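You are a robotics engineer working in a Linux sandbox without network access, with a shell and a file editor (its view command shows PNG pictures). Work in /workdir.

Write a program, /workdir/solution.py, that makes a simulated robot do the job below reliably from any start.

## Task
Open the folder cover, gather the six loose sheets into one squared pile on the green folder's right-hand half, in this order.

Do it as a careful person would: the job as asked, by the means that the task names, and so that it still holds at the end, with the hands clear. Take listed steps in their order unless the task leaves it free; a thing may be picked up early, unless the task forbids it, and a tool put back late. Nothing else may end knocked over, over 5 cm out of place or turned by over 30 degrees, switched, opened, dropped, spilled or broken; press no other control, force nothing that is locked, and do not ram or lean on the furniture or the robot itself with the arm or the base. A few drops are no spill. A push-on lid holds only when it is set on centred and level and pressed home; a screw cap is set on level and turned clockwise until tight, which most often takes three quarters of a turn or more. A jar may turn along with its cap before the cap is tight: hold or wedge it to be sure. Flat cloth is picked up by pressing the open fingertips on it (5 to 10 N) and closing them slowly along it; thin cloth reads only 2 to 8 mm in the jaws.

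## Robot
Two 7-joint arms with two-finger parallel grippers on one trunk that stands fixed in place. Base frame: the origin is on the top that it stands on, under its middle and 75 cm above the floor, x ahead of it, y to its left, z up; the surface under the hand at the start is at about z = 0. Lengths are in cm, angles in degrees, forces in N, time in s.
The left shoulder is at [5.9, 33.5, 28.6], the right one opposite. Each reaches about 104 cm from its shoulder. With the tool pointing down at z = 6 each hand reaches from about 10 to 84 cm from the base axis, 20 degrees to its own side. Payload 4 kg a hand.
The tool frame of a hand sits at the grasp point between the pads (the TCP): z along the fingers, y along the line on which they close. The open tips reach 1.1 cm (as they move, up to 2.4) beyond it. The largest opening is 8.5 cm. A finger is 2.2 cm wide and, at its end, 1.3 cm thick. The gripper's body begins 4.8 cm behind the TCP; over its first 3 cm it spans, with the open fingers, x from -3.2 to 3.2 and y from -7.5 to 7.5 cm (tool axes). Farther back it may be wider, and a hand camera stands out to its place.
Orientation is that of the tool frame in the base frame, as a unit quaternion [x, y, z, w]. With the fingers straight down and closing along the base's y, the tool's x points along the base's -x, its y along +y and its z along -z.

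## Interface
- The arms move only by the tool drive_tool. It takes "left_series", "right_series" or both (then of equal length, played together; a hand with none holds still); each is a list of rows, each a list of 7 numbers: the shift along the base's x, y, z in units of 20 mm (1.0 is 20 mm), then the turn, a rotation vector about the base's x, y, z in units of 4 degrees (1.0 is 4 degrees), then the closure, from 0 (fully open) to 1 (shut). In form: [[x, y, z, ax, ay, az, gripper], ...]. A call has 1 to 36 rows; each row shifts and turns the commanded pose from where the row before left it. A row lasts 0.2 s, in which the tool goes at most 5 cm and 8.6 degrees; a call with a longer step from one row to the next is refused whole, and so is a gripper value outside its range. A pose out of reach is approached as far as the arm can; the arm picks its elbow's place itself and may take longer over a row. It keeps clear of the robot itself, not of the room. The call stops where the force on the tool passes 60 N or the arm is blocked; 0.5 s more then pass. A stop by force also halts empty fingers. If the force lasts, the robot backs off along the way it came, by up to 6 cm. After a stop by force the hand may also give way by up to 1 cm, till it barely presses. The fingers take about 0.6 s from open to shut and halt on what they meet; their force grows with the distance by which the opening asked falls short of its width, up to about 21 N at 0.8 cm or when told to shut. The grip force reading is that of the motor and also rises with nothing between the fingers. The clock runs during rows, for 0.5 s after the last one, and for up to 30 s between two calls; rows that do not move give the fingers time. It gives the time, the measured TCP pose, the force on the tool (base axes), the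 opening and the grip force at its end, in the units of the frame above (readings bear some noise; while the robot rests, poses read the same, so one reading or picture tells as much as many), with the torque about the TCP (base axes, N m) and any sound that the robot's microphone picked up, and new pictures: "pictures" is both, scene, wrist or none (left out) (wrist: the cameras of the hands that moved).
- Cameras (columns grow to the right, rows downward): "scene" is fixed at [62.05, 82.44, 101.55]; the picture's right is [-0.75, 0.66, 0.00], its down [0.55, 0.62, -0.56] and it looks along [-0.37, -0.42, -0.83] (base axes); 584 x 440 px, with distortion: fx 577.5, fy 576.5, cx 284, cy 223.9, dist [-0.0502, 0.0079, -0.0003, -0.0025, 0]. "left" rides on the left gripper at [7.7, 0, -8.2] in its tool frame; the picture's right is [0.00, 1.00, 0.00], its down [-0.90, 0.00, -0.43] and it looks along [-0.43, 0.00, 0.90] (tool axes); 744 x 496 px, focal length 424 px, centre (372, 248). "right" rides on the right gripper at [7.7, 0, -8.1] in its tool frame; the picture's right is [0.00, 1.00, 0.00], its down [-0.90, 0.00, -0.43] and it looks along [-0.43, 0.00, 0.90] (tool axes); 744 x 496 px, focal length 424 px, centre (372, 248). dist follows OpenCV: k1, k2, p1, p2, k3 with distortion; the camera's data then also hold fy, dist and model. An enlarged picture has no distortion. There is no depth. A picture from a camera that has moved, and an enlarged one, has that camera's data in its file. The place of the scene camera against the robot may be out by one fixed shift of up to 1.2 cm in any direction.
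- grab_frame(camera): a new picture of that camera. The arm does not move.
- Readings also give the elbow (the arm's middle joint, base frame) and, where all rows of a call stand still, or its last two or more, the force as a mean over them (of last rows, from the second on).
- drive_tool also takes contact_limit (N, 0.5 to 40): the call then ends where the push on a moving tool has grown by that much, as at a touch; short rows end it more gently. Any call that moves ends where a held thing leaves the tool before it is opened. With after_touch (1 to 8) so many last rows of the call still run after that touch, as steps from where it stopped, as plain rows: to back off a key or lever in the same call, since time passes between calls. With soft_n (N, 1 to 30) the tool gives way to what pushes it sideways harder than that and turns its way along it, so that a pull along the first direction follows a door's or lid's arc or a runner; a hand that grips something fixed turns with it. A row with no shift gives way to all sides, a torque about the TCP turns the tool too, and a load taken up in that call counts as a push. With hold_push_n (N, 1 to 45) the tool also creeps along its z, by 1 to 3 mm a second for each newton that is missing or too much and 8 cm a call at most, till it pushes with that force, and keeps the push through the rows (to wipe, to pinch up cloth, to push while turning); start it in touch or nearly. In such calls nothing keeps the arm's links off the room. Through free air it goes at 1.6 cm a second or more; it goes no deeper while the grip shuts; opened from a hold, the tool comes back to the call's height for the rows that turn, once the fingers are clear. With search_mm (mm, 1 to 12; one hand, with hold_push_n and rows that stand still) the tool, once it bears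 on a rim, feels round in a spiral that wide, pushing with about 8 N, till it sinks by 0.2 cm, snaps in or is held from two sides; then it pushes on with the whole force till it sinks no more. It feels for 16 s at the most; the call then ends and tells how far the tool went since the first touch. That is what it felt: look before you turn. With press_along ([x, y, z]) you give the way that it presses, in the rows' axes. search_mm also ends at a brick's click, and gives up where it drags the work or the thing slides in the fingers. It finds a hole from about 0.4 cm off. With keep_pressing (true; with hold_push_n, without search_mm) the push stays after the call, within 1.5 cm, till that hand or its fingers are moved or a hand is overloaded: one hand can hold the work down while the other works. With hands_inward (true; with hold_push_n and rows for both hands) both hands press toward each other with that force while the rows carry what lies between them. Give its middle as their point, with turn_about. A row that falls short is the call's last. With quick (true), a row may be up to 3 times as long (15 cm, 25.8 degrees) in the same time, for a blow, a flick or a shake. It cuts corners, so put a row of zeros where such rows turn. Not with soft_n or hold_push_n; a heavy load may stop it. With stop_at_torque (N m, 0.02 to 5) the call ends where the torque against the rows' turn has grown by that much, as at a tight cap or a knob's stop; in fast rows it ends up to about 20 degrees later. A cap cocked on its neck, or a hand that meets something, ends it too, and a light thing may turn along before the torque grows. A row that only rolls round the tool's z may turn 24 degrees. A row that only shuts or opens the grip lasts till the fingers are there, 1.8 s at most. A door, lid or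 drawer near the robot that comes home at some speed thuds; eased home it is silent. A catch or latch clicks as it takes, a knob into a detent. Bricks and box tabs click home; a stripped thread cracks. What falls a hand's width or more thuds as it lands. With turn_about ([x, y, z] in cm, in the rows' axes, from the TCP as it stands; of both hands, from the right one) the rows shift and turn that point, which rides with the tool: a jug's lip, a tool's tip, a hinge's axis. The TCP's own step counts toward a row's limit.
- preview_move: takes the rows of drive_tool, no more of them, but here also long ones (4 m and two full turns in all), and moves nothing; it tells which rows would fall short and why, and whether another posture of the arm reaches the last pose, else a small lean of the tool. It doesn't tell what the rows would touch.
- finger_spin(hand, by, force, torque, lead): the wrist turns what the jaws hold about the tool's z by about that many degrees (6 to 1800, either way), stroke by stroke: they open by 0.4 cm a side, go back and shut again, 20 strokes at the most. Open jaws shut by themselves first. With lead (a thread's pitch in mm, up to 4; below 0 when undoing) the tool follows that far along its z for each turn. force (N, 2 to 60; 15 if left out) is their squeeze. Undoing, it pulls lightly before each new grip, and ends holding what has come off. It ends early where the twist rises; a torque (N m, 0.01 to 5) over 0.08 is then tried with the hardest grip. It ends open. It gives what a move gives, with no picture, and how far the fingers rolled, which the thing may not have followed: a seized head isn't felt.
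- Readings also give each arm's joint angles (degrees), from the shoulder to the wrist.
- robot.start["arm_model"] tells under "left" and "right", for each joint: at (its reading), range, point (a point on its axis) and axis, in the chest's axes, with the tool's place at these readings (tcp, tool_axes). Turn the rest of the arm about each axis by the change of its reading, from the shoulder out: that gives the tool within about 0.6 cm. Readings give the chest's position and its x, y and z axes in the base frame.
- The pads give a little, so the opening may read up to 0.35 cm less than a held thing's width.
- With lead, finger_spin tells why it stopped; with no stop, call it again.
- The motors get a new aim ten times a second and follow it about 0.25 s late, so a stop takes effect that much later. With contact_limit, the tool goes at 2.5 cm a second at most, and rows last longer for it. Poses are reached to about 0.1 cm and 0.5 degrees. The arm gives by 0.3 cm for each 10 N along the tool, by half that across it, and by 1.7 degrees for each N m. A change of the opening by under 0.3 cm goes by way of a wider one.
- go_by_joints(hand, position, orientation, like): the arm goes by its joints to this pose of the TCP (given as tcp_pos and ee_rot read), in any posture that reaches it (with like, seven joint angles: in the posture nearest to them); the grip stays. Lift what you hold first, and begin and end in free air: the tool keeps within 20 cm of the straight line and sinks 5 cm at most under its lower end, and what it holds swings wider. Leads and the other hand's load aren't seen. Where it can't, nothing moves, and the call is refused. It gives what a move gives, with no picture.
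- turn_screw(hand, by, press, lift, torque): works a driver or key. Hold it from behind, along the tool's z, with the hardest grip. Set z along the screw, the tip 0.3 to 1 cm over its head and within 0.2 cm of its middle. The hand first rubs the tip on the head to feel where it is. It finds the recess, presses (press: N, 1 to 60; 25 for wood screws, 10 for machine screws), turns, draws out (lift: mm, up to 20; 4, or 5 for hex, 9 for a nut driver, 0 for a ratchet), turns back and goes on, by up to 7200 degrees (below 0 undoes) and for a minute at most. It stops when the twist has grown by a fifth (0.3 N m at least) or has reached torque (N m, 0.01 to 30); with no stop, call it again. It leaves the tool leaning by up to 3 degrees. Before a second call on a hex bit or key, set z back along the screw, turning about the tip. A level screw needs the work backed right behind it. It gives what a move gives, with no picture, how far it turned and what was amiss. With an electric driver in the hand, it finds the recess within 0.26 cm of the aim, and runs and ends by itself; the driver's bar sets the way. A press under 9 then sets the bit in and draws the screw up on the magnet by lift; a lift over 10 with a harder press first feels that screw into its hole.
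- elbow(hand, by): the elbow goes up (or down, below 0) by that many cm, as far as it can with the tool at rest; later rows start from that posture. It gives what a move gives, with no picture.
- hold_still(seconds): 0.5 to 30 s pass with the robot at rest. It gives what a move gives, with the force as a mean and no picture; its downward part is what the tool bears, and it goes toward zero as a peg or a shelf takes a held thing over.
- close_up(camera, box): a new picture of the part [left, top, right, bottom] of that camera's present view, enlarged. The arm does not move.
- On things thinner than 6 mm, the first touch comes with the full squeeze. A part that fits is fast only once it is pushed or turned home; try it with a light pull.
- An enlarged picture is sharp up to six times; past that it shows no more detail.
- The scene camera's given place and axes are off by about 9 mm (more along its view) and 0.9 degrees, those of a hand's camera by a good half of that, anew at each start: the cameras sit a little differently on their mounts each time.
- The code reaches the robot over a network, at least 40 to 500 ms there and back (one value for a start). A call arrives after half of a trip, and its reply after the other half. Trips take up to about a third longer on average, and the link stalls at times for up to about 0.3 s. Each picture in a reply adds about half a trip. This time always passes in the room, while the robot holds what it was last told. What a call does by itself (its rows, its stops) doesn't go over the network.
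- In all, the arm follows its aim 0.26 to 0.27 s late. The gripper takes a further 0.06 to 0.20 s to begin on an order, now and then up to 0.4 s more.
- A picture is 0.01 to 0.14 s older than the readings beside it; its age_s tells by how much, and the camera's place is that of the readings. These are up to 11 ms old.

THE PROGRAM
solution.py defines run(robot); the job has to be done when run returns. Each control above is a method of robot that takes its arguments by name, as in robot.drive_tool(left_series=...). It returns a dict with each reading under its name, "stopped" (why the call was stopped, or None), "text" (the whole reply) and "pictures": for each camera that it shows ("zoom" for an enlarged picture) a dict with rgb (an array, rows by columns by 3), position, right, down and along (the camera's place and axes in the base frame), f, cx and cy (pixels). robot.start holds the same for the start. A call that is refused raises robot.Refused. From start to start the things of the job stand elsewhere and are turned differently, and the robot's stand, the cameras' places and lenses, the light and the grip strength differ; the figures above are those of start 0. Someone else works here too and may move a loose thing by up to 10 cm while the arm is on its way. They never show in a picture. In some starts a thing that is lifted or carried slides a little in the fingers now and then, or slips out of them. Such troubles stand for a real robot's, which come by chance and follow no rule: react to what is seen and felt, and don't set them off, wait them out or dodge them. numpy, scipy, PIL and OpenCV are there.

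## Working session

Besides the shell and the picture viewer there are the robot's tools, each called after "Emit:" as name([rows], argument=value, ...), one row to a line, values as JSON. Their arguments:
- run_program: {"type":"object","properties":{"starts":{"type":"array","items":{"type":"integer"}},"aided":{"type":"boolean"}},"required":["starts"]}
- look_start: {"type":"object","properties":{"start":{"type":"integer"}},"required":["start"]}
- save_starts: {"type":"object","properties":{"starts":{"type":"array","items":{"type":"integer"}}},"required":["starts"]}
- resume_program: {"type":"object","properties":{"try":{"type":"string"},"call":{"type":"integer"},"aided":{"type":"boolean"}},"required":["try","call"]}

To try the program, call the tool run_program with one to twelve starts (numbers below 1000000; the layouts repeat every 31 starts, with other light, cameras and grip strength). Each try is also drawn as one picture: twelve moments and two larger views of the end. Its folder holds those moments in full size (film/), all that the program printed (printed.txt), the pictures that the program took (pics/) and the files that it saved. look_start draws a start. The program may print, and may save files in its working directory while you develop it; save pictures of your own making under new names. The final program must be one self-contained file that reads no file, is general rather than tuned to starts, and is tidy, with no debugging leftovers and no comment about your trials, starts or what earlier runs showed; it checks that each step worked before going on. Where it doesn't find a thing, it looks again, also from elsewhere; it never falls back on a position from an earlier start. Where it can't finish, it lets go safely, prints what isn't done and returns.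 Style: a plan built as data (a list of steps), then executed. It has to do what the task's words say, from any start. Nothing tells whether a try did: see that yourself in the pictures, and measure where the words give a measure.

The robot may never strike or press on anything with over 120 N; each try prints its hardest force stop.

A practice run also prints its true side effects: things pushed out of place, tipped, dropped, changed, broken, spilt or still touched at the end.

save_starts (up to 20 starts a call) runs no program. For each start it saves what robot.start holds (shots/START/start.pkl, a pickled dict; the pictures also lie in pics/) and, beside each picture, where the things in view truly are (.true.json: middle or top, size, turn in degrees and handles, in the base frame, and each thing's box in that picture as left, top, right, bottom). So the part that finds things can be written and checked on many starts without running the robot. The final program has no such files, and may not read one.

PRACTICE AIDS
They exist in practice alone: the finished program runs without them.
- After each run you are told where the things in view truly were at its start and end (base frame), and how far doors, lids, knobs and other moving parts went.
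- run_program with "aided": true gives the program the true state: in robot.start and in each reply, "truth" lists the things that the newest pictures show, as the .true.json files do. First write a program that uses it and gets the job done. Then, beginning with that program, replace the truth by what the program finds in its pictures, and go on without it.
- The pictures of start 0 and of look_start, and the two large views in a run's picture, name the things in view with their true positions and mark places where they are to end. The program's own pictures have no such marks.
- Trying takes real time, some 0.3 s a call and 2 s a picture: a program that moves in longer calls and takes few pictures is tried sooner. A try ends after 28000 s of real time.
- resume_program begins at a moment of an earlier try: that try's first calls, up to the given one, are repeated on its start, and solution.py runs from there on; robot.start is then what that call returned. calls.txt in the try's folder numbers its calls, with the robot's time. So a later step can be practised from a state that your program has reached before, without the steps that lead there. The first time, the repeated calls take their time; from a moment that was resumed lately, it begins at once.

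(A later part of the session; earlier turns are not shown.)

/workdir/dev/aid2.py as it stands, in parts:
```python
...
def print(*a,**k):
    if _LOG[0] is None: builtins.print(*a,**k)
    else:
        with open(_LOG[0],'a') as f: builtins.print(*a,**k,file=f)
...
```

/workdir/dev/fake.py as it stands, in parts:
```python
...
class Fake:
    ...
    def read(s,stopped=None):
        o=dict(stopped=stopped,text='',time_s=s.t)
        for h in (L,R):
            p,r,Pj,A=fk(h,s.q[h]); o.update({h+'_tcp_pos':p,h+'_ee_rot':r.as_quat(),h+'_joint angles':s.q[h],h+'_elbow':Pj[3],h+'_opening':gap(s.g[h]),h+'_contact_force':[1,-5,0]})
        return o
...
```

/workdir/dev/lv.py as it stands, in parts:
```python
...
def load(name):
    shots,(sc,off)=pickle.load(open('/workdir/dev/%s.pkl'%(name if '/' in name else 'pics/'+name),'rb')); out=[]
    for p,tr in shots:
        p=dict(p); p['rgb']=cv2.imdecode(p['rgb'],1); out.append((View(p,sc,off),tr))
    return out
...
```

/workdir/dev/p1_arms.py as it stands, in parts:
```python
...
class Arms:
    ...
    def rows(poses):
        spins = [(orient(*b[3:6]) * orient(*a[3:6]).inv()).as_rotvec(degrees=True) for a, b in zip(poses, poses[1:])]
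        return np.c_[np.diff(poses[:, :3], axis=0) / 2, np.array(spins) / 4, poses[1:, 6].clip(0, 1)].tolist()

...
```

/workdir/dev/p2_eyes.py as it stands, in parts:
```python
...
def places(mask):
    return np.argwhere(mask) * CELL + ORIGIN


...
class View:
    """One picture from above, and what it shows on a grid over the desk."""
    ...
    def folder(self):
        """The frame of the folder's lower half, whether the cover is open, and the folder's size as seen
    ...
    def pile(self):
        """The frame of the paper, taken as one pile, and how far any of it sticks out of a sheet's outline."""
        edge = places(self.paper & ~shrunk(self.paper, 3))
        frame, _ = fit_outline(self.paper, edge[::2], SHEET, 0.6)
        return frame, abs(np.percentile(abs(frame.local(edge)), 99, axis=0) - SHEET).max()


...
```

Emit:
run_program(starts=[313,314,318,319,323,329,330,331,336,340])

```text
start 313: the program ran to its end; ended at 821 s after 323 calls; force stops 0; side effects: none; picture: runs/038_start313/film.png
truly, at the start (base frame, cm): folder cover middle [29.8, 63.0, 0.4], turned to -0.3 degrees (shut 0.0, open 180.0); sheet of paper middle [47.8, 36.5, 0.0]; sheet of paper middle [51.6, 21.7, 0.0]; sheet of paper middle [52.9, 0.3, 0.0]; sheet of paper middle [53.2, 10.4, 0.1]; sheet of paper middle [43.0, 28.5, 0.1]; sheet of paper middle [42.9, 7.8, 0.1]; green folder middle [29.3, 63.3, 0.3], turned 155.0 degrees; right monitor screen middle [47.0, -19.8, 25.2], turned to 1.6 degrees (shut 0.0, open 12.0); left monitor power key middle [67.6, 47.7, 12.5], slid to -0.0 (shut 0.0, open 0.2); left monitor brighter key middle [67.4, 50.3, 12.5], slid to -0.0 (shut 0.0, open 0.2); left monitor dimmer key middle [67.3, 52.5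, 12.5], slid to -0.0 (shut 0.0, open 0.2); left monitor screen middle [68.6, 70.4, 25.3], turned to 0.0 degrees (shut 0.0, open 12.0); right monitor dimmer key middle [29.7, -16.9, 11.8], slid to -0.0 (shut 0.0, open 0.2); right monitor brighter key middle [27.5, -16.8, 11.7], slid to -0.0 (shut 0.0, open 0.2)
truly, at the end (base frame, cm): folder cover middle [36.7, 93.1, -0.1], turned to 182.0 degrees (shut 0.0, open 180.0); sheet of paper middle [36.2, 62.2, 0.1]; sheet of paper middle [36.3, 62.2, 0.2]; sheet of paper middle [36.3, 62.3, 0.2]; sheet of paper middle [36.3, 62.4, 0.3]; sheet of paper middle [36.4, 66.2, 0.5]; sheet of paper middle [36.4, 67.4, 0.6]; green folder middle [36.8, 69.2, 0.5], turned -90.0 degrees; left monitor screen middle [68.6, 70.4, 25.3], turned to 0.0 degrees (shut 0.0, open 12.0); right monitor screen middle [47.0, -19.8, 25.2], turned to 1.6 degrees (shut 0.0, open 12.0); right monitor middle [48.2, -21.9, 17.3], turned 177.0 degrees
truly, parts that move: folder cover turns from 0 (shut) to 180 (open) degrees: -0.3 at the start, -0.3 to -0.3 on the way, -0.3 at the end; right monitor screen turns from 0 (shut) to 12 (open) degrees: 1.6 at the start, 1.6 to 1.6 on the way, 1.6 at the end; left monitor power key slides from 0 (shut) to 2 (open) mm: -0 at the start, -0 to -0 on the way, -0 at the end; left monitor brighter key slides from 0 (shut) to 2 (open) mm: -0 at the start, -0 to -0 on the way, -0 at the end; left monitor dimmer key slides from 0 (shut) to 2 (open) mm: -0 at the start, -0 to -0 on the way, -0 at the end; left monitor screen turns from 0 (shut) to 12 (open) degrees: 0 at the start, 0 to 0 on the way, 0 at the end; right monitor dimmer key slides from 0 (shut) to 2 (open) mm: -0 at the start, -0 to -0 on the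 way, -0 at the end; right monitor brighter key slides from 0 (shut) to 2 (open) mm: -0 at the start, -0 to -0 on the way, -0 at the end
Step: draw the farthest sheets in
Step: push the sheets out of the way
Step: slide the folder clear of the sheets
Step: clear a place for the folder
Step: turn the folder between the hands
Step: open the cover
Step: push the ends of the sheets together
Step: turn the sheets straight
Step: square the pile
Step: set the open folder beside the pile
Step: bring the pile over the folder's corner
Step: slip the folder under the pile
Step: slide the pile to the middle of the folder's right-hand half
Did not work: slide the pile to the middle of the folder's right-hand half
Step: slide the folder clear of the sheets
Step: slide the folder clear of the sheets
Step: slide the folder clear of the sheets
Did not work: slide the folder clear of the sheets
Step: take the sheets off the folder to begin anew
Trouble: it found no way there; nothing moved
Step: take the sheets off the folder to begin anew
Trouble: it found no way there; nothing moved
Step: take the sheets off the folder to begin anew
Trouble: it found no way there; nothing moved
Did not work: take the sheets off the folder to begin anew
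Not done: take the sheets off the folder to begin anew; draw the farthest sheets in; push the sheets out of the way; slide the folder clear of the sheets; clear a place for the folder; turn the folder between the hands; open the cover; draw the sheets away from the robot; draw the sheets away from the things behind them; push the ends of the sheets together; keep the folder clear of the sheets; turn the sheets straight; keep the sheets away from the robot; square the pile; set the open folder beside the pile; bring the pile over the folder's corner; slip the folder under the pile; slide the pile to the middle of the folder's right-hand half

start 314: the program ran to its end; ended at 631 s after 216 calls; force stops 0; side effects: none; picture: runs/038_start314/film.png
truly, at the start (base frame, cm): folder cover middle [34.2, 66.5, 0.4], turned to -0.3 degrees (shut 0.0, open 180.0); sheet of paper middle [47.8, 36.5, 0.0]; sheet of paper middle [51.6, 21.7, 0.0]; sheet of paper middle [52.9, 0.3, 0.0]; sheet of paper middle [53.2, 10.4, 0.1]; sheet of paper middle [43.0, 28.5, 0.1]; sheet of paper middle [42.9, 7.8, 0.1]; green folder middle [34.8, 66.3, 0.3], turned -25.0 degrees; right monitor screen middle [47.0, -19.8, 25.2], turned to 1.6 degrees (shut 0.0, open 12.0); right monitor dimmer key middle [29.7, -16.9, 11.8], slid to -0.0 (shut 0.0, open 0.2); right monitor brighter key middle [27.5, -16.8, 11.7], slid to -0.0 (shut 0.0, open 0.2); right monitor middle [48.2, -21.9, 17.3], turned 177.0 degrees; left monitor screen middle [68.6, 70.4, 25.3], turned to 0.0 degrees (shut 0.0, open 12.0); paper clip middle [50.3, -16.2, 1.2], turned 177.0 degrees; left monitor brighter key middle [67.4, 50.3, 12.5], slid to -0.0 (shut 0.0, open 0.2); left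 monitor dimmer key middle [67.3, 52.5, 12.5], slid to -0.0 (shut 0.0, open 0.2)
truly, at the end (base frame, cm): folder cover middle [37.1, 52.0, 0.3], turned to 179.0 degrees (shut 0.0, open 180.0); sheet of paper middle [37.2, 28.4, 0.2]; sheet of paper middle [37.2, 28.4, 0.3]; sheet of paper middle [37.2, 28.4, 0.3]; sheet of paper middle [37.2, 28.4, 0.3]; green folder middle [37.0, 28.1, 0.3], turned -90.0 degrees; right monitor power key middle [24.9, -16.7, 11.6], slid to -0.0 (shut 0.0, open 0.2); right monitor brighter key middle [27.5, -16.8, 11.7], slid to -0.0 (shut 0.0, open 0.2); right mouse cord middle [42.0, -21.4, 1.3]; right monitor screen middle [47.0, -19.8, 25.2], turned to 1.6 degrees (shut 0.0, open 12.0); right monitor middle [48.2, -21.9, 17.3], turned 177.0 degrees; paper clip middle [50.3, -16.2, 1.2], turned 177.0 degrees; mouse cord plug middle [47.8, -23.9, 1.5], turned -4.0 degrees
truly, parts that move: folder cover turns from 0 (shut) to 180 (open) degrees: -0.3 at the start, -0.3 to -0.3 on the way, -0.3 at the end; right monitor screen turns from 0 (shut) to 12 (open) degrees: 1.6 at the start, 1.6 to 1.6 on the way, 1.6 at the end; right monitor dimmer key slides from 0 (shut) to 2 (open) mm: -0 at the start, -0 to -0 on the way, -0 at the end; right monitor brighter key slides from 0 (shut) to 2 (open) mm: -0 at the start, -0 to -0 on the way, -0 at the end; left monitor screen turns from 0 (shut) to 12 (open) degrees: 0 at the start, 0 to 0 on the way, 0 at the end; left monitor brighter key slides from 0 (shut) to 2 (open) mm: -0 at the start, -0 to -0 on the way, -0 at the end; left monitor dimmer key slides from 0 (shut) to 2 (open) mm: -0 at the start, -0 to -0 on the way, -0 at the end; left monitor power key slides from 0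 (shut) to 2 (open) mm: -0 at the start, -0 to -0 on the way, -0 at the end
Step: draw the farthest sheets in
Step: push the sheets out of the way
Step: clear a place for the folder
Step: turn the folder between the hands
Step: open the cover
Step: push the ends of the sheets together
Step: turn the sheets straight
Step: square the pile
Step: bring the pile over the folder's corner
Step: slip the folder under the pile
Step: slide the pile to the middle of the folder's right-hand half
Done: the cover is open and the squared pile lies on the folder's right-hand half.

start 318: the program ran to its end; ended at 731 s after 239 calls; force stops 0; side effects: none; picture: runs/038_start318/film.png
truly, at the start (base frame, cm): folder cover middle [31.6, 65.9, 0.4], turned to -0.3 degrees (shut 0.0, open 180.0); sheet of paper middle [47.8, 36.5, 0.0]; sheet of paper middle [51.6, 21.7, 0.0]; sheet of paper middle [52.9, 0.3, 0.0]; sheet of paper middle [53.2, 10.4, 0.1]; sheet of paper middle [43.0, 28.5, 0.1]; sheet of paper middle [42.9, 7.8, 0.1]; green folder middle [31.8, 66.5, 0.3], turned 72.0 degrees; right monitor screen middle [47.0, -19.8, 25.2], turned to 1.6 degrees (shut 0.0, open 12.0); right monitor dimmer key middle [29.7, -16.9, 11.8], slid to -0.0 (shut 0.0, open 0.2); right monitor brighter key middle [27.5, -16.8, 11.7], slid to -0.0 (shut 0.0, open 0.2); right monitor middle [48.2, -21.9, 17.3], turned 177.0 degrees; paper clip middle [50.3, -16.2, 1.2], turned 177.0 degrees; right mouse cord middle [42.0, -21.4, 1.3]
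truly, at the end (base frame, cm): folder cover middle [35.7, 52.0, 0.3], turned to 179.0 degrees (shut 0.0, open 180.0); sheet of paper middle [36.4, 28.1, 0.1]; sheet of paper middle [36.4, 28.0, 0.2]; sheet of paper middle [36.4, 28.1, 0.3]; sheet of paper middle [36.4, 28.1, 0.3]; green folder middle [36.3, 28.1, 0.3], turned -89.0 degrees; right monitor power key middle [24.9, -16.7, 11.6], slid to -0.0 (shut 0.0, open 0.2); right monitor brighter key middle [27.5, -16.8, 11.7], slid to -0.0 (shut 0.0, open 0.2); right monitor dimmer key middle [29.7, -16.9, 11.8], slid to -0.0 (shut 0.0, open 0.2); right mouse cord middle [42.0, -21.4, 1.3]; right monitor screen middle [47.0, -19.8, 25.2], turned to 1.6 degrees (shut 0.0, open 12.0); right monitor middle [48.2, -21.9, 17.3], turned 177.0 degrees; paper clip middle [50.3, -16.2, 1.2], turned 177.0 degrees; mouse cord plug middle [47.8, -23.9, 1.5], turned -4.0 degrees
truly, parts that move: folder cover turns from 0 (shut) to 180 (open) degrees: -0.3 at the start, -0.3 to -0.3 on the way, -0.3 at the end; right monitor screen turns from 0 (shut) to 12 (open) degrees: 1.6 at the start, 1.6 to 1.6 on the way, 1.6 at the end; right monitor dimmer key slides from 0 (shut) to 2 (open) mm: -0 at the start, -0 to -0 on the way, -0 at the end; right monitor brighter key slides from 0 (shut) to 2 (open) mm: -0 at the start, -0 to -0 on the way, -0 at the end; left monitor power key slides from 0 (shut) to 2 (open) mm: -0 at the start, -0 to -0 on the way, -0 at the end; left monitor brighter key slides from 0 (shut) to 2 (open) mm: -0 at the start, -0 to -0 on the way, -0 at the end; left monitor screen turns from 0 (shut) to 12 (open) degrees: 0 at the start, 0 to 0 on the way, 0 at the end; left monitor dimmer key slides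 from 0 (shut) to 2 (open) mm: -0 at the start, -0 to -0 on the way, -0 at the end
Step: draw the farthest sheets in
Step: push the sheets out of the way
Step: clear a place for the folder
Step: turn the folder between the hands
Step: turn the folder between the hands
Step: open the cover
Step: push the ends of the sheets together
Step: turn the sheets straight
Step: square the pile
Step: set the open folder beside the pile
Step: bring the pile over the folder's corner
Step: slip the folder under the pile
Step: slide the pile to the middle of the folder's right-hand half
Done: the cover is open and the squared pile lies on the folder's right-hand half.

start 319: the program ran to its end; ended at 1172 s after 396 calls; force stops 0; side effects: none; picture: runs/038_start319/film.png
truly, at the start (base frame, cm): folder cover middle [31.5, 40.2, 0.4], turned to -0.3 degrees (shut 0.0, open 180.0); sheet of paper middle [42.8, 11.5, 0.0]; sheet of paper middle [46.6, -3.3, 0.0]; sheet of paper middle [47.9, -24.7, 0.0]; sheet of paper middle [48.2, -14.6, 0.1]; sheet of paper middle [38.0, 3.5, 0.1]; sheet of paper middle [37.9, -17.2, 0.1]; green folder middle [31.5, 40.8, 0.3], turned 90.0 degrees; left monitor screen middle [63.5, 45.4, 25.3], turned to 0.0 degrees (shut 0.0, open 12.0); left monitor power key middle [62.6, 22.7, 12.5], slid to -0.0 (shut 0.0, open 0.2); left monitor tilt joint middle [66.5, 45.6, 26.2], turned to 1.7 degrees (shut -5.0, open 22.0); left monitor dimmer key middle [62.3, 27.5, 12.5], slid to -0.0 (shut 0.0, open 0.2); left monitor height slide middle [69.2, 46.1, 26.3], slid to 4.82 (shut 0.0, open 10.0)
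truly, at the end (base frame, cm): folder cover middle [35.5, 45.6, 0.3], turned to 179.0 degrees (shut 0.0, open 180.0); sheet of paper middle [30.5, 15.9, 0.2]; sheet of paper middle [30.4, 15.9, 0.2]; sheet of paper middle [30.4, 15.9, 0.2]; sheet of paper middle [30.5, 15.9, 0.3]; green folder middle [35.6, 21.6, 0.3], turned -90.0 degrees; left monitor screen middle [63.5, 45.4, 25.3], turned to 0.0 degrees (shut 0.0, open 12.0); left monitor tilt joint middle [66.5, 45.6, 26.2], turned to 1.7 degrees (shut -5.0, open 22.0); left monitor height slide middle [69.2, 46.1, 26.3], slid to 4.82 (shut 0.0, open 10.0)
truly, parts that move: folder cover turns from 0 (shut) to 180 (open) degrees: -0.3 at the start, -0.3 to -0.3 on the way, -0.3 at the end; left monitor screen turns from 0 (shut) to 12 (open) degrees: 0 at the start, 0 to 0 on the way, 0 at the end; left monitor power key slides from 0 (shut) to 2 (open) mm: -0 at the start, -0 to -0 on the way, -0 at the end; left monitor tilt joint turns from -5 (shut) to 22 (open) degrees: 1.7 at the start, 1.7 to 1.7 on the way, 1.7 at the end; left monitor dimmer key slides from 0 (shut) to 2 (open) mm: -0 at the start, -0 to -0 on the way, -0 at the end; left monitor height slide slides from 0 (shut) to 100 (open) mm: 48.2 at the start, 48.2 to 48.2 on the way, 48.2 at the end; left monitor brighter key slides from 0 (shut) to 2 (open) mm: -0 at the start, -0 to -0 on the way, -0 at the end; right monitor screen turns from 0 (shut) to 12 (open) degrees: 1.6 at the start, 1.6 to 1.6 on the way, 1.6 at the end
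Step: draw the farthest sheets in
Step: push the sheets out of the way
Step: slide the folder clear of the sheets
Step: clear a place for the folder
Step: turn the folder between the hands
Step: turn the folder between the hands
Step: open the cover
Step: push the ends of the sheets together
Step: turn the sheets straight
Step: square the pile
Step: square the pile
Step: set the open folder beside the pile
Step: set the open folder beside the pile
Step: set the open folder beside the pile
Did not work: set the open folder beside the pile
Step: turn the folder between the hands
Step: turn the folder between the hands
Step: square the pile
Step: set the open folder beside the pile
Step: set the open folder beside the pile
Step: set the open folder beside the pile
Did not work: set the open folder beside the pile
Step: turn the folder between the hands
Step: bring the pile over the folder's corner
Step: slip the folder under the pile
Trouble: no sheet is to be seen
Not done: set the open folder beside the pile; bring the pile over the folder's corner; slip the folder under the pile; slide the pile to the middle of the folder's right-hand half

start 323: the program ran to its end; ended at 1014 s after 378 calls; force stops 0; side effects: none; picture: runs/038_start323/film.png
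truly, at the start (base frame, cm): folder cover middle [31.8, 39.6, 0.4], turned to -0.3 degrees (shut 0.0, open 180.0); sheet of paper middle [42.8, 11.5, 0.0]; sheet of paper middle [46.6, -3.3, 0.0]; sheet of paper middle [47.9, -24.7, 0.0]; sheet of paper middle [48.2, -14.6, 0.1]; sheet of paper middle [38.0, 3.5, 0.1]; sheet of paper middle [37.9, -17.2, 0.1]; green folder middle [32.2, 40.1, 0.3], turned 45.0 degrees; left monitor screen middle [63.5, 45.4, 25.3], turned to 0.0 degrees (shut 0.0, open 12.0); left monitor power key middle [62.6, 22.7, 12.5], slid to -0.0 (shut 0.0, open 0.2); left monitor brighter key middle [62.4, 25.3, 12.5], slid to -0.0 (shut 0.0, open 0.2)
truly, at the end (base frame, cm): folder cover middle [28.7, 63.0, 0.1], turned to 180.0 degrees (shut 0.0, open 180.0); sheet of paper middle [32.4, 5.6, 0.0]; sheet of paper middle [32.5, 5.6, 0.1]; sheet of paper middle [32.4, 5.6, 0.1]; sheet of paper middle [32.4, 5.6, 0.2]; green folder middle [32.8, 39.5, 0.3], turned -80.0 degrees; left monitor power key middle [62.6, 22.7, 12.5], slid to -0.0 (shut 0.0, open 0.2); right monitor brighter key middle [22.5, -41.8, 11.7], slid to -0.0 (shut 0.0, open 0.2); left monitor brighter key middle [62.4, 25.3, 12.5], slid to -0.0 (shut 0.0, open 0.2); right monitor dimmer key middle [24.7, -41.9, 11.8], slid to -0.0 (shut 0.0, open 0.2); left monitor dimmer key middle [62.3, 27.5, 12.5], slid to -0.0 (shut 0.0, open 0.2)
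truly, parts that move: folder cover turns from 0 (shut) to 180 (open) degrees: -0.3 at the start, -0.3 to -0.3 on the way, -0.3 at the end; left monitor screen turns from 0 (shut) to 12 (open) degrees: 0 at the start, 0 to 0 on the way, 0 at the end; left monitor power key slides from 0 (shut) to 2 (open) mm: -0 at the start, -0 to -0 on the way, -0 at the end; left monitor brighter key slides from 0 (shut) to 2 (open) mm: -0 at the start, -0 to -0 on the way, -0 at the end; right monitor brighter key slides from 0 (shut) to 2 (open) mm: -0 at the start, -0 to -0 on the way, -0 at the end; right monitor dimmer key slides from 0 (shut) to 2 (open) mm: -0 at the start, -0 to -0 on the way, -0 at the end; left monitor dimmer key slides from 0 (shut) to 2 (open) mm: -0 at the start, -0 to -0 on the way, -0 at the end; right mouse right button slides from 0 (shut) to 1 (open) mm: -0 at the start, -0 to -0 on the way, -0 at the end
Step: draw the farthest sheets in
Step: push the sheets out of the way
Step: slide the folder clear of the sheets
Step: clear a place for the folder
Step: turn the folder between the hands
Step: turn the folder between the hands
Step: open the cover
Step: push the ends of the sheets together
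Step: turn the sheets straight
Step: square the pile
Step: set the open folder beside the pile
Step: set the open folder beside the pile
Step: set the open folder beside the pile
Did not work: set the open folder beside the pile
Step: turn the folder between the hands
Step: turn the folder between the hands
Step: turn the folder between the hands
Step: turn the folder between the hands
Step: turn the folder between the hands
Step: turn the folder between the hands
Step: turn the folder between the hands
Did not work: turn the folder between the hands
Step: turn the folder between the hands
Step: turn the folder between the hands
Step: turn the folder between the hands
Step: turn the folder between the hands
Step: turn the folder between the hands
Step: turn the folder between the hands
Step: turn the folder between the hands
Did not work: turn the folder between the hands
Not done: turn the folder between the hands; open the cover; draw the sheets away from the robot; draw the sheets away from the things behind them; push the ends of the sheets together; keep the folder clear of the sheets; turn the sheets straight; keep the sheets away from the robot; square the pile; set the open folder beside the pile; bring the pile over the folder's corner; slip the folder under the pile; slide the pile to the middle of the folder's right-hand half

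start 329: the program ran to its end; ended at 926 s after 339 calls; force stops 0; side effects: none; picture: runs/038_start329/film.png
truly, at the start (base frame, cm): folder cover middle [33.6, 35.8, 0.4], turned to -0.3 degrees (shut 0.0, open 180.0); sheet of paper middle [42.8, 11.5, 0.0]; sheet of paper middle [46.6, -3.3, 0.0]; sheet of paper middle [47.9, -24.7, 0.0]; sheet of paper middle [48.2, -14.6, 0.1]; sheet of paper middle [38.0, 3.5, 0.1]; sheet of paper middle [37.9, -17.2, 0.1]; green folder middle [33.2, 35.4, 0.3], turned -140.0 degrees; left monitor screen middle [63.5, 45.4, 25.3], turned to 0.0 degrees (shut 0.0, open 12.0); left monitor dimmer key middle [62.3, 27.5, 12.5], slid to -0.0 (shut 0.0, open 0.2); left monitor power key middle [62.6, 22.7, 12.5], slid to -0.0 (shut 0.0, open 0.2); left monitor middle [67.3, 46.0, 17.3], turned -87.0 degrees
truly, at the end (base frame, cm): folder cover middle [37.3, 46.2, 0.3], turned to 179.0 degrees (shut 0.0, open 180.0); sheet of paper middle [37.9, 22.6, 0.1]; sheet of paper middle [37.9, 22.5, 0.2]; sheet of paper middle [37.9, 22.5, 0.2]; sheet of paper middle [37.9, 22.5, 0.3]; sheet of paper middle [37.9, 22.4, 0.3]; green folder middle [37.9, 22.3, 0.3], turned -89.0 degrees; left monitor dimmer key middle [62.3, 27.5, 12.5], slid to -0.0 (shut 0.0, open 0.2); left monitor screen middle [63.5, 45.4, 25.3], turned to 0.0 degrees (shut 0.0, open 12.0)
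truly, parts that move: folder cover turns from 0 (shut) to 180 (open) degrees: -0.3 at the start, -0.3 to -0.3 on the way, -0.3 at the end; left monitor screen turns from 0 (shut) to 12 (open) degrees: 0 at the start, 0 to 0 on the way, 0 at the end; left monitor dimmer key slides from 0 (shut) to 2 (open) mm: -0 at the start, -0 to -0 on the way, -0 at the end; left monitor power key slides from 0 (shut) to 2 (open) mm: -0 at the start, -0 to -0 on the way, -0 at the end; left monitor brighter key slides from 0 (shut) to 2 (open) mm: -0 at the start, -0 to -0 on the way, -0 at the end; right mouse right button slides from 0 (shut) to 1 (open) mm: -0 at the start, -0 to -0 on the way, -0 at the end; right monitor screen turns from 0 (shut) to 12 (open) degrees: 1.6 at the start, 1.6 to 1.6 on the way, 1.6 at the end; keypad enter key slides from 0 (shut) to 3 (open) mm: -0 at the start, -0 to -0 on the way, -0 at the end
Step: draw the farthest sheets in
Step: push the sheets out of the way
Step: slide the folder clear of the sheets
Step: clear a place for the folder
Step: turn the folder between the hands
Step: open the cover
Step: push the ends of the sheets together
Step: keep the folder clear of the sheets
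Step: turn the sheets straight
Step: keep the sheets away from the robot
Step: square the pile
Step: square the pile
Step: square the pile
Step: set the open folder beside the pile
Step: bring the pile over the folder's corner
Step: slip the folder under the pile
Step: slide the pile to the middle of the folder's right-hand half
Done: the cover is open and the squared pile lies on the folder's right-hand half.

start 330: the program ran to its end; ended at 698 s after 236 calls; force stops 0; side effects: none; picture: runs/038_start330/film.png
truly, at the start (base frame, cm): folder cover middle [21.3, 71.5, 0.4], turned to -0.3 degrees (shut 0.0, open 180.0); sheet of paper middle [47.8, 36.5, 0.0]; sheet of paper middle [51.6, 21.7, 0.0]; sheet of paper middle [52.9, 0.3, 0.0]; sheet of paper middle [53.2, 10.4, 0.1]; sheet of paper middle [43.0, 28.5, 0.1]; sheet of paper middle [42.9, 7.8, 0.1]; green folder middle [21.2, 70.9, 0.3], turned -101.0 degrees; right monitor screen middle [47.0, -19.8, 25.2], turned to 1.6 degrees (shut 0.0, open 12.0); right monitor dimmer key middle [29.7, -16.9, 11.8], slid to -0.0 (shut 0.0, open 0.2); right monitor brighter key middle [27.5, -16.8, 11.7], slid to -0.0 (shut 0.0, open 0.2); right monitor middle [48.2, -21.9, 17.3], turned 177.0 degrees; paper clip middle [50.3, -16.2, 1.2], turned 177.0 degrees; right mouse cord middle [42.0, -21.4, 1.3]; right mouse right button middle [54.4, -21.3, 3.3], slid to -0.0 (shut 0.0, open 0.1); mouse cord plug middle [47.8, -23.9, 1.5], turned -4.0 degrees
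truly, at the end (base frame, cm): folder cover middle [36.5, 52.8, 0.3], turned to 179.0 degrees (shut 0.0, open 180.0); sheet of paper middle [36.5, 28.6, 0.2]; sheet of paper middle [36.5, 28.5, 0.2]; sheet of paper middle [36.5, 28.6, 0.3]; sheet of paper middle [36.5, 28.6, 0.3]; green folder middle [36.5, 28.9, 0.3], turned -90.0 degrees; right mouse cord middle [42.0, -21.4, 1.3]; right monitor screen middle [47.0, -19.8, 25.2], turned to 1.6 degrees (shut 0.0, open 12.0); right monitor middle [48.2, -21.9, 17.3], turned 177.0 degrees; mouse cord plug middle [47.8, -23.9, 1.5], turned -4.0 degrees
truly, parts that move: folder cover turns from 0 (shut) to 180 (open) degrees: -0.3 at the start, -0.3 to -0.3 on the way, -0.3 at the end; right monitor screen turns from 0 (shut) to 12 (open) degrees: 1.6 at the start, 1.6 to 1.6 on the way, 1.6 at the end; right monitor dimmer key slides from 0 (shut) to 2 (open) mm: -0 at the start, -0 to -0 on the way, -0 at the end; right monitor brighter key slides from 0 (shut) to 2 (open) mm: -0 at the start, -0 to -0 on the way, -0 at the end; right mouse right button slides from 0 (shut) to 1 (open) mm: -0 at the start, -0 to -0 on the way, -0 at the end; left monitor screen turns from 0 (shut) to 12 (open) degrees: 0 at the start, 0 to 0 on the way, 0 at the end; left monitor tilt joint turns from -5 (shut) to 22 (open) degrees: 1.7 at the start, 1.7 to 1.7 on the way, 1.7 at the end; left monitor height slide slides from 0 (shut) to 100 (open) mm: 48.2 at the start, 48.2 to 48.2 on the way, 48.2 at the end
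Step: draw the farthest sheets in
Step: push the sheets out of the way
Step: clear a place for the folder
Step: turn the folder between the hands
Step: open the cover
Step: push the ends of the sheets together
Step: turn the sheets straight
Step: square the pile
Step: bring the pile over the folder's corner
Step: slip the folder under the pile
Step: slide the pile to the middle of the folder's right-hand half
Step: slide the pile to the middle of the folder's right-hand half
Done: the cover is open and the squared pile lies on the folder's right-hand half.

start 331: the program ran to its end; ended at 610 s after 230 calls; force stops 0; side effects: none; picture: runs/038_start331/film.png
truly, at the start (base frame, cm): folder cover middle [36.7, 66.6, 0.4], turned to -0.3 degrees (shut 0.0, open 180.0); sheet of paper middle [47.8, 36.5, 0.0]; sheet of paper middle [51.6, 21.7, 0.0]; sheet of paper middle [52.9, 0.3, 0.0]; sheet of paper middle [53.2, 10.4, 0.1]; sheet of paper middle [43.0, 28.5, 0.1]; sheet of paper middle [42.9, 7.8, 0.1]; green folder middle [37.3, 66.6, 0.3], turned 3.0 degrees; right monitor screen middle [47.0, -19.8, 25.2], turned to 1.6 degrees (shut 0.0, open 12.0); right monitor dimmer key middle [29.7, -16.9, 11.8], slid to -0.0 (shut 0.0, open 0.2); right monitor brighter key middle [27.5, -16.8, 11.7], slid to -0.0 (shut 0.0, open 0.2)
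truly, at the end (base frame, cm): folder cover middle [35.9, 52.1, 0.3], turned to 179.0 degrees (shut 0.0, open 180.0); sheet of paper middle [35.8, 28.3, 0.1]; sheet of paper middle [35.9, 28.2, 0.2]; sheet of paper middle [35.9, 28.2, 0.2]; sheet of paper middle [35.8, 28.2, 0.3]; sheet of paper middle [35.9, 28.2, 0.3]; green folder middle [35.8, 28.1, 0.3], turned -90.0 degrees; right monitor power key middle [24.9, -16.7, 11.6], slid to -0.0 (shut 0.0, open 0.2); right monitor brighter key middle [27.5, -16.8, 11.7], slid to -0.0 (shut 0.0, open 0.2); right monitor dimmer key middle [29.7, -16.9, 11.8], slid to -0.0 (shut 0.0, open 0.2); right mouse cord middle [42.0, -21.4, 1.3]; right monitor screen middle [47.0, -19.8, 25.2], turned to 1.6 degrees (shut 0.0, open 12.0); right monitor middle [48.2, -21.9, 17.3], turned 177.0 degrees; paper clip middle [50.3, -16.2, 1.2], turned 177.0 degrees; mouse cord plug middle [47.8, -23.9, 1.5], turned -4.0 degrees
truly, parts that move: folder cover turns from 0 (shut) to 180 (open) degrees: -0.3 at the start, -0.3 to -0.3 on the way, -0.3 at the end; right monitor screen turns from 0 (shut) to 12 (open) degrees: 1.6 at the start, 1.6 to 1.6 on the way, 1.6 at the end; right monitor dimmer key slides from 0 (shut) to 2 (open) mm: -0 at the start, -0 to -0 on the way, -0 at the end; right monitor brighter key slides from 0 (shut) to 2 (open) mm: -0 at the start, -0 to -0 on the way, -0 at the end; left monitor power key slides from 0 (shut) to 2 (open) mm: -0 at the start, -0 to -0 on the way, -0 at the end; left monitor brighter key slides from 0 (shut) to 2 (open) mm: -0 at the start, -0 to -0 on the way, -0 at the end; left monitor screen turns from 0 (shut) to 12 (open) degrees: 0 at the start, 0 to 0 on the way, 0 at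 the end; left monitor dimmer key slides from 0 (shut) to 2 (open) mm: -0 at the start, -0 to -0 on the way, -0 at the end
Step: draw the farthest sheets in
Step: push the sheets out of the way
Step: clear a place for the folder
Step: turn the folder between the hands
Step: open the cover
Step: push the ends of the sheets together
Step: turn the sheets straight
Step: square the pile
Step: set the open folder beside the pile
Step: bring the pile over the folder's corner
Step: slip the folder under the pile
Step: slide the pile to the middle of the folder's right-hand half
Done: the cover is open and the squared pile lies on the folder's right-hand half.

start 336: the program ran to its end; ended at 655 s after 229 calls; force stops 0; side effects: none; picture: runs/038_start336/film.png
truly, at the start (base frame, cm): folder cover middle [31.7, 37.0, 0.4], turned to -0.3 degrees (shut 0.0, open 180.0); sheet of paper middle [47.8, 11.5, 0.0]; sheet of paper middle [51.6, -3.3, 0.0]; sheet of paper middle [52.9, -24.7, 0.0]; sheet of paper middle [53.2, -14.6, 0.1]; sheet of paper middle [43.0, 3.5, 0.1]; sheet of paper middle [42.9, -17.2, 0.1]; green folder middle [31.8, 36.4, 0.3], turned -74.0 degrees; left monitor screen middle [68.5, 45.4, 25.3], turned to 0.0 degrees (shut 0.0, open 12.0); left monitor tilt joint middle [71.5, 45.6, 26.2], turned to 1.7 degrees (shut -5.0, open 22.0)
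truly, at the end (base frame, cm): folder cover middle [37.2, 46.9, 0.3], turned to 179.0 degrees (shut 0.0, open 180.0); sheet of paper middle [37.7, 22.7, 0.1]; sheet of paper middle [37.7, 22.7, 0.2]; sheet of paper middle [37.7, 22.7, 0.3]; green folder middle [37.5, 23.0, 0.3], turned -89.0 degrees; left monitor screen middle [68.5, 45.4, 25.3], turned to 0.0 degrees (shut 0.0, open 12.0); left monitor tilt joint middle [71.5, 45.6, 26.2], turned to 1.7 degrees (shut -5.0, open 22.0)
truly, parts that move: folder cover turns from 0 (shut) to 180 (open) degrees: -0.3 at the start, -0.3 to -0.3 on the way, -0.3 at the end; left monitor screen turns from 0 (shut) to 12 (open) degrees: 0 at the start, 0 to 0 on the way, 0 at the end; left monitor tilt joint turns from -5 (shut) to 22 (open) degrees: 1.7 at the start, 1.7 to 1.7 on the way, 1.7 at the end; left monitor height slide slides from 0 (shut) to 100 (open) mm: 48.2 at the start, 48.2 to 48.2 on the way, 48.2 at the end; left monitor dimmer key slides from 0 (shut) to 2 (open) mm: -0 at the start, -0 to -0 on the way, -0 at the end; right mouse right button slides from 0 (shut) to 1 (open) mm: -0 at the start, -0 to -0 on the way, -0 at the end; right mouse left button slides from 0 (shut) to 1 (open) mm: -0 at the start, -0 to -0 on the way, -0 at the end; right monitor screen turns from 0 (shut) to 12 (open) degrees: 1.6 at the start, 1.6 to 1.6 on the way, 1.6 at the end
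Step: draw the farthest sheets in
Step: push the sheets out of the way
Step: slide the folder clear of the sheets
Step: clear a place for the folder
Step: turn the folder between the hands
Step: open the cover
Step: push the ends of the sheets together
Step: turn the sheets straight
Step: square the pile
Step: bring the pile over the folder's corner
Step: slip the folder under the pile
Step: slide the pile to the middle of the folder's right-hand half
Done: the cover is open and the squared pile lies on the folder's right-hand half.

start 340: the program ran to its end; ended at 619 s after 217 calls; force stops 0; side effects: none; picture: runs/038_start340/film.png
truly, at the start (base frame, cm): folder cover middle [28.1, 65.5, 0.4], turned to -0.3 degrees (shut 0.0, open 180.0); sheet of paper middle [47.8, 36.5, 0.0]; sheet of paper middle [51.6, 21.7, 0.0]; sheet of paper middle [52.9, 0.3, 0.0]; sheet of paper middle [53.2, 10.4, 0.1]; sheet of paper middle [43.0, 28.5, 0.1]; sheet of paper middle [42.9, 7.8, 0.1]; green folder middle [27.8, 65.0, 0.3], turned -121.0 degrees; right monitor screen middle [47.0, -19.8, 25.2], turned to 1.6 degrees (shut 0.0, open 12.0); right monitor dimmer key middle [29.7, -16.9, 11.8], slid to -0.0 (shut 0.0, open 0.2); right monitor brighter key middle [27.5, -16.8, 11.7], slid to -0.0 (shut 0.0, open 0.2); right monitor middle [48.2, -21.9, 17.3], turned 177.0 degrees
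truly, at the end (base frame, cm): folder cover middle [35.9, 52.4, 0.3], turned to 179.0 degrees (shut 0.0, open 180.0); sheet of paper middle [36.4, 28.3, 0.1]; sheet of paper middle [36.4, 28.3, 0.2]; sheet of paper middle [36.3, 28.3, 0.2]; sheet of paper middle [36.3, 28.3, 0.2]; sheet of paper middle [36.2, 28.4, 0.3]; green folder middle [36.1, 28.5, 0.3], turned -90.0 degrees; right monitor power key middle [24.9, -16.7, 11.6], slid to -0.0 (shut 0.0, open 0.2); right monitor brighter key middle [27.5, -16.8, 11.7], slid to -0.0 (shut 0.0, open 0.2); right monitor dimmer key middle [29.7, -16.9, 11.8], slid to -0.0 (shut 0.0, open 0.2); right mouse cord middle [42.0, -21.4, 1.3]; right monitor screen middle [47.0, -19.8, 25.2], turned to 1.6 degrees (shut 0.0, open 12.0); right monitor middle [48.2, -21.9, 17.3], turned 177.0 degrees; paper clip middle [50.3, -16.2, 1.2], turned 177.0 degrees; mouse cord plug middle [47.8, -23.9, 1.5], turned -4.0 degrees
truly, parts that move: folder cover turns from 0 (shut) to 180 (open) degrees: -0.3 at the start, -0.3 to -0.3 on the way, -0.3 at the end; right monitor screen turns from 0 (shut) to 12 (open) degrees: 1.6 at the start, 1.6 to 1.6 on the way, 1.6 at the end; right monitor dimmer key slides from 0 (shut) to 2 (open) mm: -0 at the start, -0 to -0 on the way, -0 at the end; right monitor brighter key slides from 0 (shut) to 2 (open) mm: -0 at the start, -0 to -0 on the way, -0 at the end; left monitor power key slides from 0 (shut) to 2 (open) mm: -0 at the start, -0 to -0 on the way, -0 at the end; left monitor brighter key slides from 0 (shut) to 2 (open) mm: -0 at the start, -0 to -0 on the way, -0 at the end; left monitor screen turns from 0 (shut) to 12 (open) degrees: 0 at the start, 0 to 0 on the way, 0 at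 the end; left monitor dimmer key slides from 0 (shut) to 2 (open) mm: -0 at the start, -0 to -0 on the way, -0 at the end
Step: draw the farthest sheets in
Step: push the sheets out of the way
Step: clear a place for the folder
Step: turn the folder between the hands
Step: open the cover
Step: push the ends of the sheets together
Step: turn the sheets straight
Step: square the pile
Step: bring the pile over the folder's corner
Step: slip the folder under the pile
Step: slide the pile to the middle of the folder's right-hand half
Done: the cover is open and the squared pile lies on the folder's right-hand half.
```

```bash
cd /workdir && for d in runs/038_*; do echo "== $d"; sed 's/^Step: //' $d/printed.txt | cut -c1-60 | awk '{printf "%s | ", (/^(Trouble|Did|Not|Done)/? $0 : substr($0,1,22))} END{print ""}'; done
```

```text
== runs/038_start313
draw the farthest shee | push the sheets out of | slide the folder clear | clear a place for the  | turn the folder betwee | open the cover | push the ends of the s | turn the sheets straig | square the pile | set the open folder be | bring the pile over th | slip the folder under  | slide the pile to the  | Did not work: slide the pile to the middle of the folder's r | slide the folder clear | slide the folder clear | slide the folder clear | Did not work: slide the folder clear of the sheets | take the sheets off th | Trouble: it found no way there; nothing moved | take the sheets off th | Trouble: it found no way there; nothing moved | take the sheets off th | Trouble: it found no way there; nothing moved | Did not work: take the sheets off the folder to begin anew | Not done: take the sheets off the folder to begin anew; draw | 
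== runs/038_start314
draw the farthest shee | push the sheets out of | clear a place for the  | turn the folder betwee | open the cover | push the ends of the s | turn the sheets straig | square the pile | bring the pile over th | slip the folder under  | slide the pile to the  | Done: the cover is open and the squared pile lies on the fol | 
== runs/038_start318
draw the farthest shee | push the sheets out of | clear a place for the  | turn the folder betwee | turn the folder betwee | open the cover | push the ends of the s | turn the sheets straig | square the pile | set the open folder be | bring the pile over th | slip the folder under  | slide the pile to the  | Done: the cover is open and the squared pile lies on the fol | 
== runs/038_start319
draw the farthest shee | push the sheets out of | slide the folder clear | clear a place for the  | turn the folder betwee | turn the folder betwee | open the cover | push the ends of the s | turn the sheets straig | square the pile | square the pile | set the open folder be | set the open folder be | set the open folder be | Did not work: set the open folder beside the pile | turn the folder betwee | turn the folder betwee | square the pile | set the open folder be | set the open folder be | set the open folder be | Did not work: set the open folder beside the pile | turn the folder betwee | bring the pile over th | slip the folder under  | Trouble: no sheet is to be seen | Not done: set the open folder beside the pile; bring the pil | 
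== runs/038_start323
draw the farthest shee | push the sheets out of | slide the folder clear | clear a place for the  | turn the folder betwee | turn the folder betwee | open the cover | push the ends of the s | turn the sheets straig | square the pile | set the open folder be | set the open folder be | set the open folder be | Did not work: set the open folder beside the pile | turn the folder betwee | turn the folder betwee | turn the folder betwee | turn the folder betwee | turn the folder betwee | turn the folder betwee | turn the folder betwee | Did not work: turn the folder between the hands | turn the folder betwee | turn the folder betwee | turn the folder betwee | turn the folder betwee | turn the folder betwee | turn the folder betwee | turn the folder betwee | Did not work: turn the folder between the hands | Not done: turn the folder between the hands; open the cover; | 
== runs/038_start329
draw the farthest shee | push the sheets out of | slide the folder clear | clear a place for the  | turn the folder betwee | open the cover | push the ends of the s | keep the folder clear  | turn the sheets straig | keep the sheets away f | square the pile | square the pile | square the pile | set the open folder be | bring the pile over th | slip the folder under  | slide the pile to the  | Done: the cover is open and the squared pile lies on the fol | 
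== runs/038_start330
draw the farthest shee | push the sheets out of | clear a place for the  | turn the folder betwee | open the cover | push the ends of the s | turn the sheets straig | square the pile | bring the pile over th | slip the folder under  | slide the pile to the  | slide the pile to the  | Done: the cover is open and the squared pile lies on the fol | 
== runs/038_start331
draw the farthest shee | push the sheets out of | clear a place for the  | turn the folder betwee | open the cover | push the ends of the s | turn the sheets straig | square the pile | set the open folder be | bring the pile over th | slip the folder under  | slide the pile to the  | Done: the cover is open and the squared pile lies on the fol | 
== runs/038_start336
draw the farthest shee | push the sheets out of | slide the folder clear | clear a place for the  | turn the folder betwee | open the cover | push the ends of the s | turn the sheets straig | square the pile | bring the pile over th | slip the folder under  | slide the pile to the  | Done: the cover is open and the squared pile lies on the fol | 
== runs/038_start340
draw the farthest shee | push the sheets out of | clear a place for the  | turn the folder betwee | open the cover | push the ends of the s | turn the sheets straig | square the pile | bring the pile over th | slip the folder under  | slide the pile to the  | Done: the cover is open and the squared pile lies on the fol | 
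```

```bash
cd /workdir && ls runs/038_start313 runs/038_start313/pics | head -100 | tr '\n' ' '; echo; cat runs/038_start313/pics/010*.json; echo; sed -n 1,14p runs/038_start313/calls.txt | cut -c1-250
```

```text
runs/038_start313: calls.txt film film.png pics printed.txt solution.py  runs/038_start313/pics: 000_left.json 000_left.png 000_right.json 000_right.png 000_scene.json 000_scene.png 008_left.json 008_left.png 010_left.json 010_left.png 013_left.json 013_left.png 015_left.json 015_left.png 027_left.json 027_left.png 029_left.json 029_left.png 045_left.json 045_left.png 048_left.json 048_left.png 067_left.json 067_left.png 070_left.json 070_left.png 086_left.json 086_left.png 089_left.json 089_left.png 102_left.json 102_left.png 104_left.json 104_left.png 107_left.json 107_left.png 134_left.json 134_left.png 136_left.json 136_left.png 151_left.json 151_left.png 153_left.json 153_left.png 179_left.json 179_left.png 181_left.json 181_left.png 217_left.json 217_left.png 220_left.json 220_left.png 230_left.json 230_left.png 232_left.json 232_left.png 247_left.json 247_left.png 250_left.json 250_left.png 252_left.json 252_left.png 268_left.json 268_left.png 270_left.json 270_left.png 272_left.json 272_left.png 288_left.json 288_left.png 290_left.json 290_left.png 292_left.json 292_left.png 309_left.json 309_left.png 312_left.json 312_left.png 314_left.json 314_left.png 323_left.json 323_left.png 325_left.json 325_left.png 327_left.json 327_left.png 329_left.json 329_left.png 339_left.json 339_left.png 341_left.json 
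{"position": [48.11, 62.72, 54.93], "right": [-0.0002, -1.0, -0.0036], "down": [-0.9839, -0.0005, 0.1792], "along": [-0.1792, 0.0036, -0.9839], "f": 424.1, "cx": 372.0, "cy": 248.0, "age_s": 0.022}
1 1.2 s hold_still
2 8.6 s go_by_joints
3 13.6 s go_by_joints
4 23.3 s go_by_joints
5 24.6 s drive_tool
6 24.8 s grab_frame
7 27.9 s drive_tool
8 28.1 s grab_frame
9 32.9 s drive_tool
10 33.1 s grab_frame
11 36.0 s drive_tool
12 36.2 s grab_frame
13 40.7 s drive_tool
14 41.8 s drive_tool
```

View /workdir/runs/038_start313/film.png

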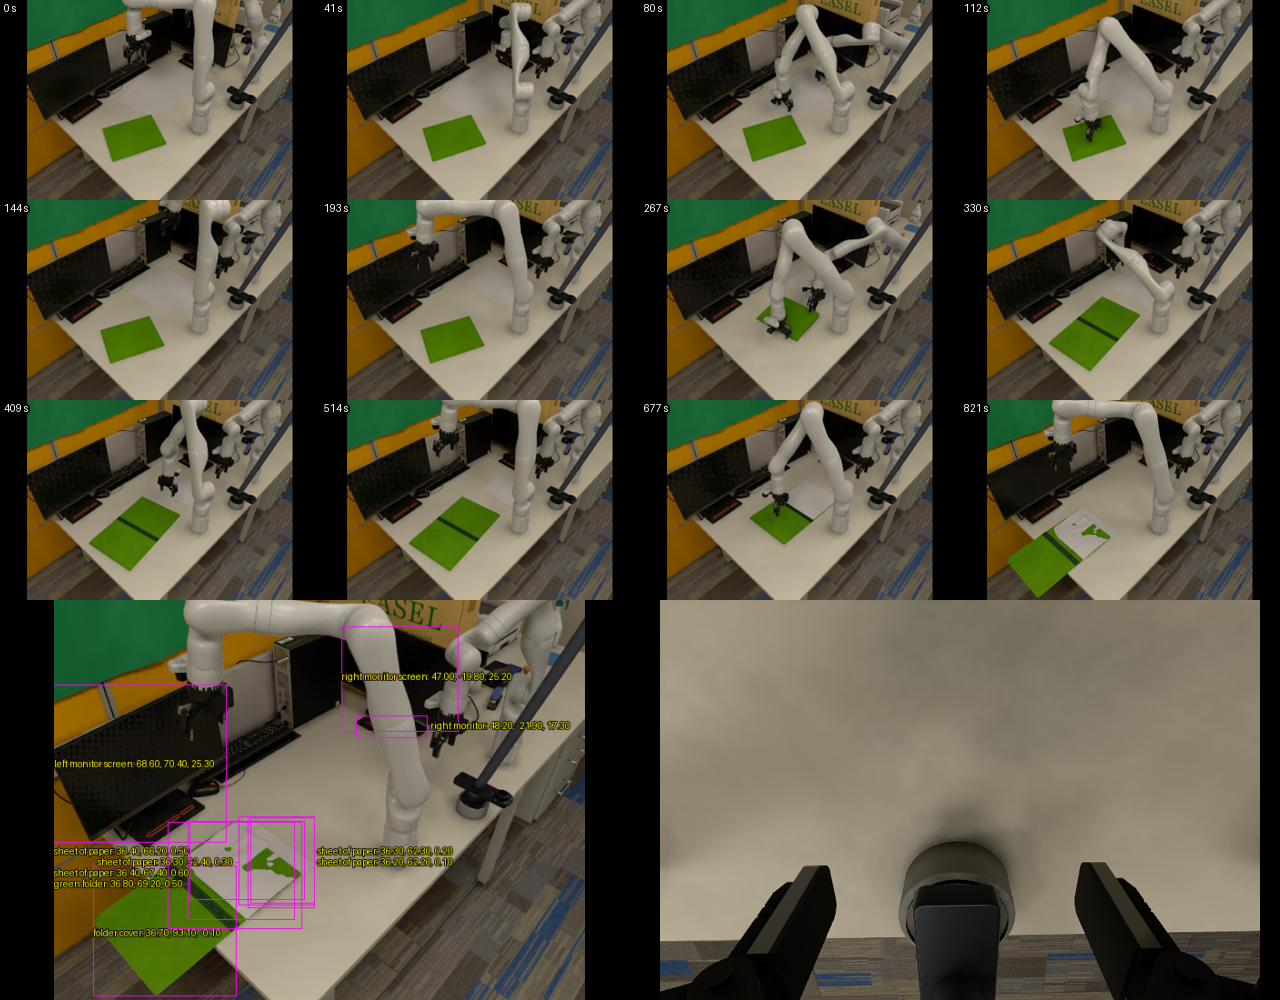

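```bash
cd /workdir && cat > dev/rp.py <<'EOF'
# python dev/rp.py RUN n n ... : label charts and readings of the pictures of an unaided run
import sys,json,glob
for f_ in ('p1_arms','p2_eyes'): exec(open('/workdir/dev/%s.py'%f_).read())
np.set_printoptions(precision=2,suppress=True,linewidth=200)
def pic(run,n):
    b='/workdir/runs/%s/pics/%03d_left'%(run,int(n)); p={k:np.array(v) if isinstance(v,list) else v for k,v in json.load(open(b+'.json')).items()}
    p['rgb']=cv2.imread(b+'.png')[...,::-1].copy(); return p
def numbers(run): return [int(f.split('/')[-1][:3]) for f in sorted(glob.glob('/workdir/runs/%s/pics/*_left.png'%run))][1:]
def tell(v):
    s='y%.0f'%v.y
    try: f,o,z=v.folder(); s+=' F(%.1f %.1f a%.1f %s %.3f)'%(*f.centre,f.yaw,'open' if o else 'shut',z)
    except Exception as e: s+=' F-'
    try: f,o=v.pile(); p=places(v.paper); s+=' P(%.1f %.1f a%.1f o%.2f) x%.1f..%.1f y%.1f..%.1f'%(*f.centre,f.yaw,o,p[:,0].min(),p[:,0].max(),p[:,1].min(),p[:,1].max())
    except Exception as e: s+=' P-'
    return s
if __name__=='__main__':
    run=sys.argv[1]; rows=[]; show='-q' not in sys.argv
    ns=[a for a in sys.argv[2:] if a!='-q'] or numbers(run)
    if len(ns)==1 and ':' in str(ns[0]): a,b=map(int,ns[0].split(':')); ns=[n for n in numbers(run) if a<=n<=b]
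    for n in ns:
        v=View(pic(run,n),1,np.zeros(2)); print(n,tell(v))
        pal=np.array([[0,0,0],[150,120,80],[255,255,255],[0,200,0]],np.uint8)
        rgb=v.picture['rgb']; rgb=np.clip(rgb*(200/np.percentile(rgb,90)),0,255).astype(np.uint8)
        rows.append(cv2.resize(np.hstack([rgb,pal[v.labels]]),None,fx=.45,fy=.45,interpolation=cv2.INTER_AREA))
    if len(rows)%2: rows.append(rows[0]*0)
    if show: cv2.imwrite('/workdir/dev/v.png',np.vstack([np.hstack(rows[i:i+2]) for i in range(0,len(rows),2)])[...,::-1])
EOF
python dev/rp.py 038_start313 220 232 252 272 288 290 292 312
```

```text
220 y52 F(34.1 46.2 a8.4 open 1.000) P(36.1 7.9 a-89.4 o75.09) x17.8..47.4 y1.1..98.0
232 y11 F(33.0 45.2 a-169.8 shut 1.009) P(32.3 11.1 a0.3 o0.09) x17.5..47.1 y0.5..21.5
252 y52 F(33.4 45.2 a10.3 open 1.000) P(23.8 42.6 a-62.9 o28.73) x16.6..46.0 y11.9..97.8
272 y22 F(36.0 27.3 a0.9 open 1.000) P(31.1 21.7 a0.4 o0.11) x16.4..46.1 y11.2..32.2
288 y35 F(35.8 51.2 a-179.0 shut 0.989) P(36.2 23.3 a0.8 o4.48) x21.2..51.0 y12.0..38.4
290 y52 F(36.0 51.5 a-179.1 shut 0.990) P(36.4 27.5 a0.5 o4.51) x21.6..51.2 y12.4..38.8
292 y22 F(35.7 51.8 a-179.2 shut 0.976) P(36.0 27.0 a0.9 o4.55) x21.2..51.0 y11.8..38.4
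312 y37 F(36.7 29.8 a1.2 open 1.000) P(36.4 26.9 a0.9 o4.20) x21.6..51.2 y12.1..38.2
```

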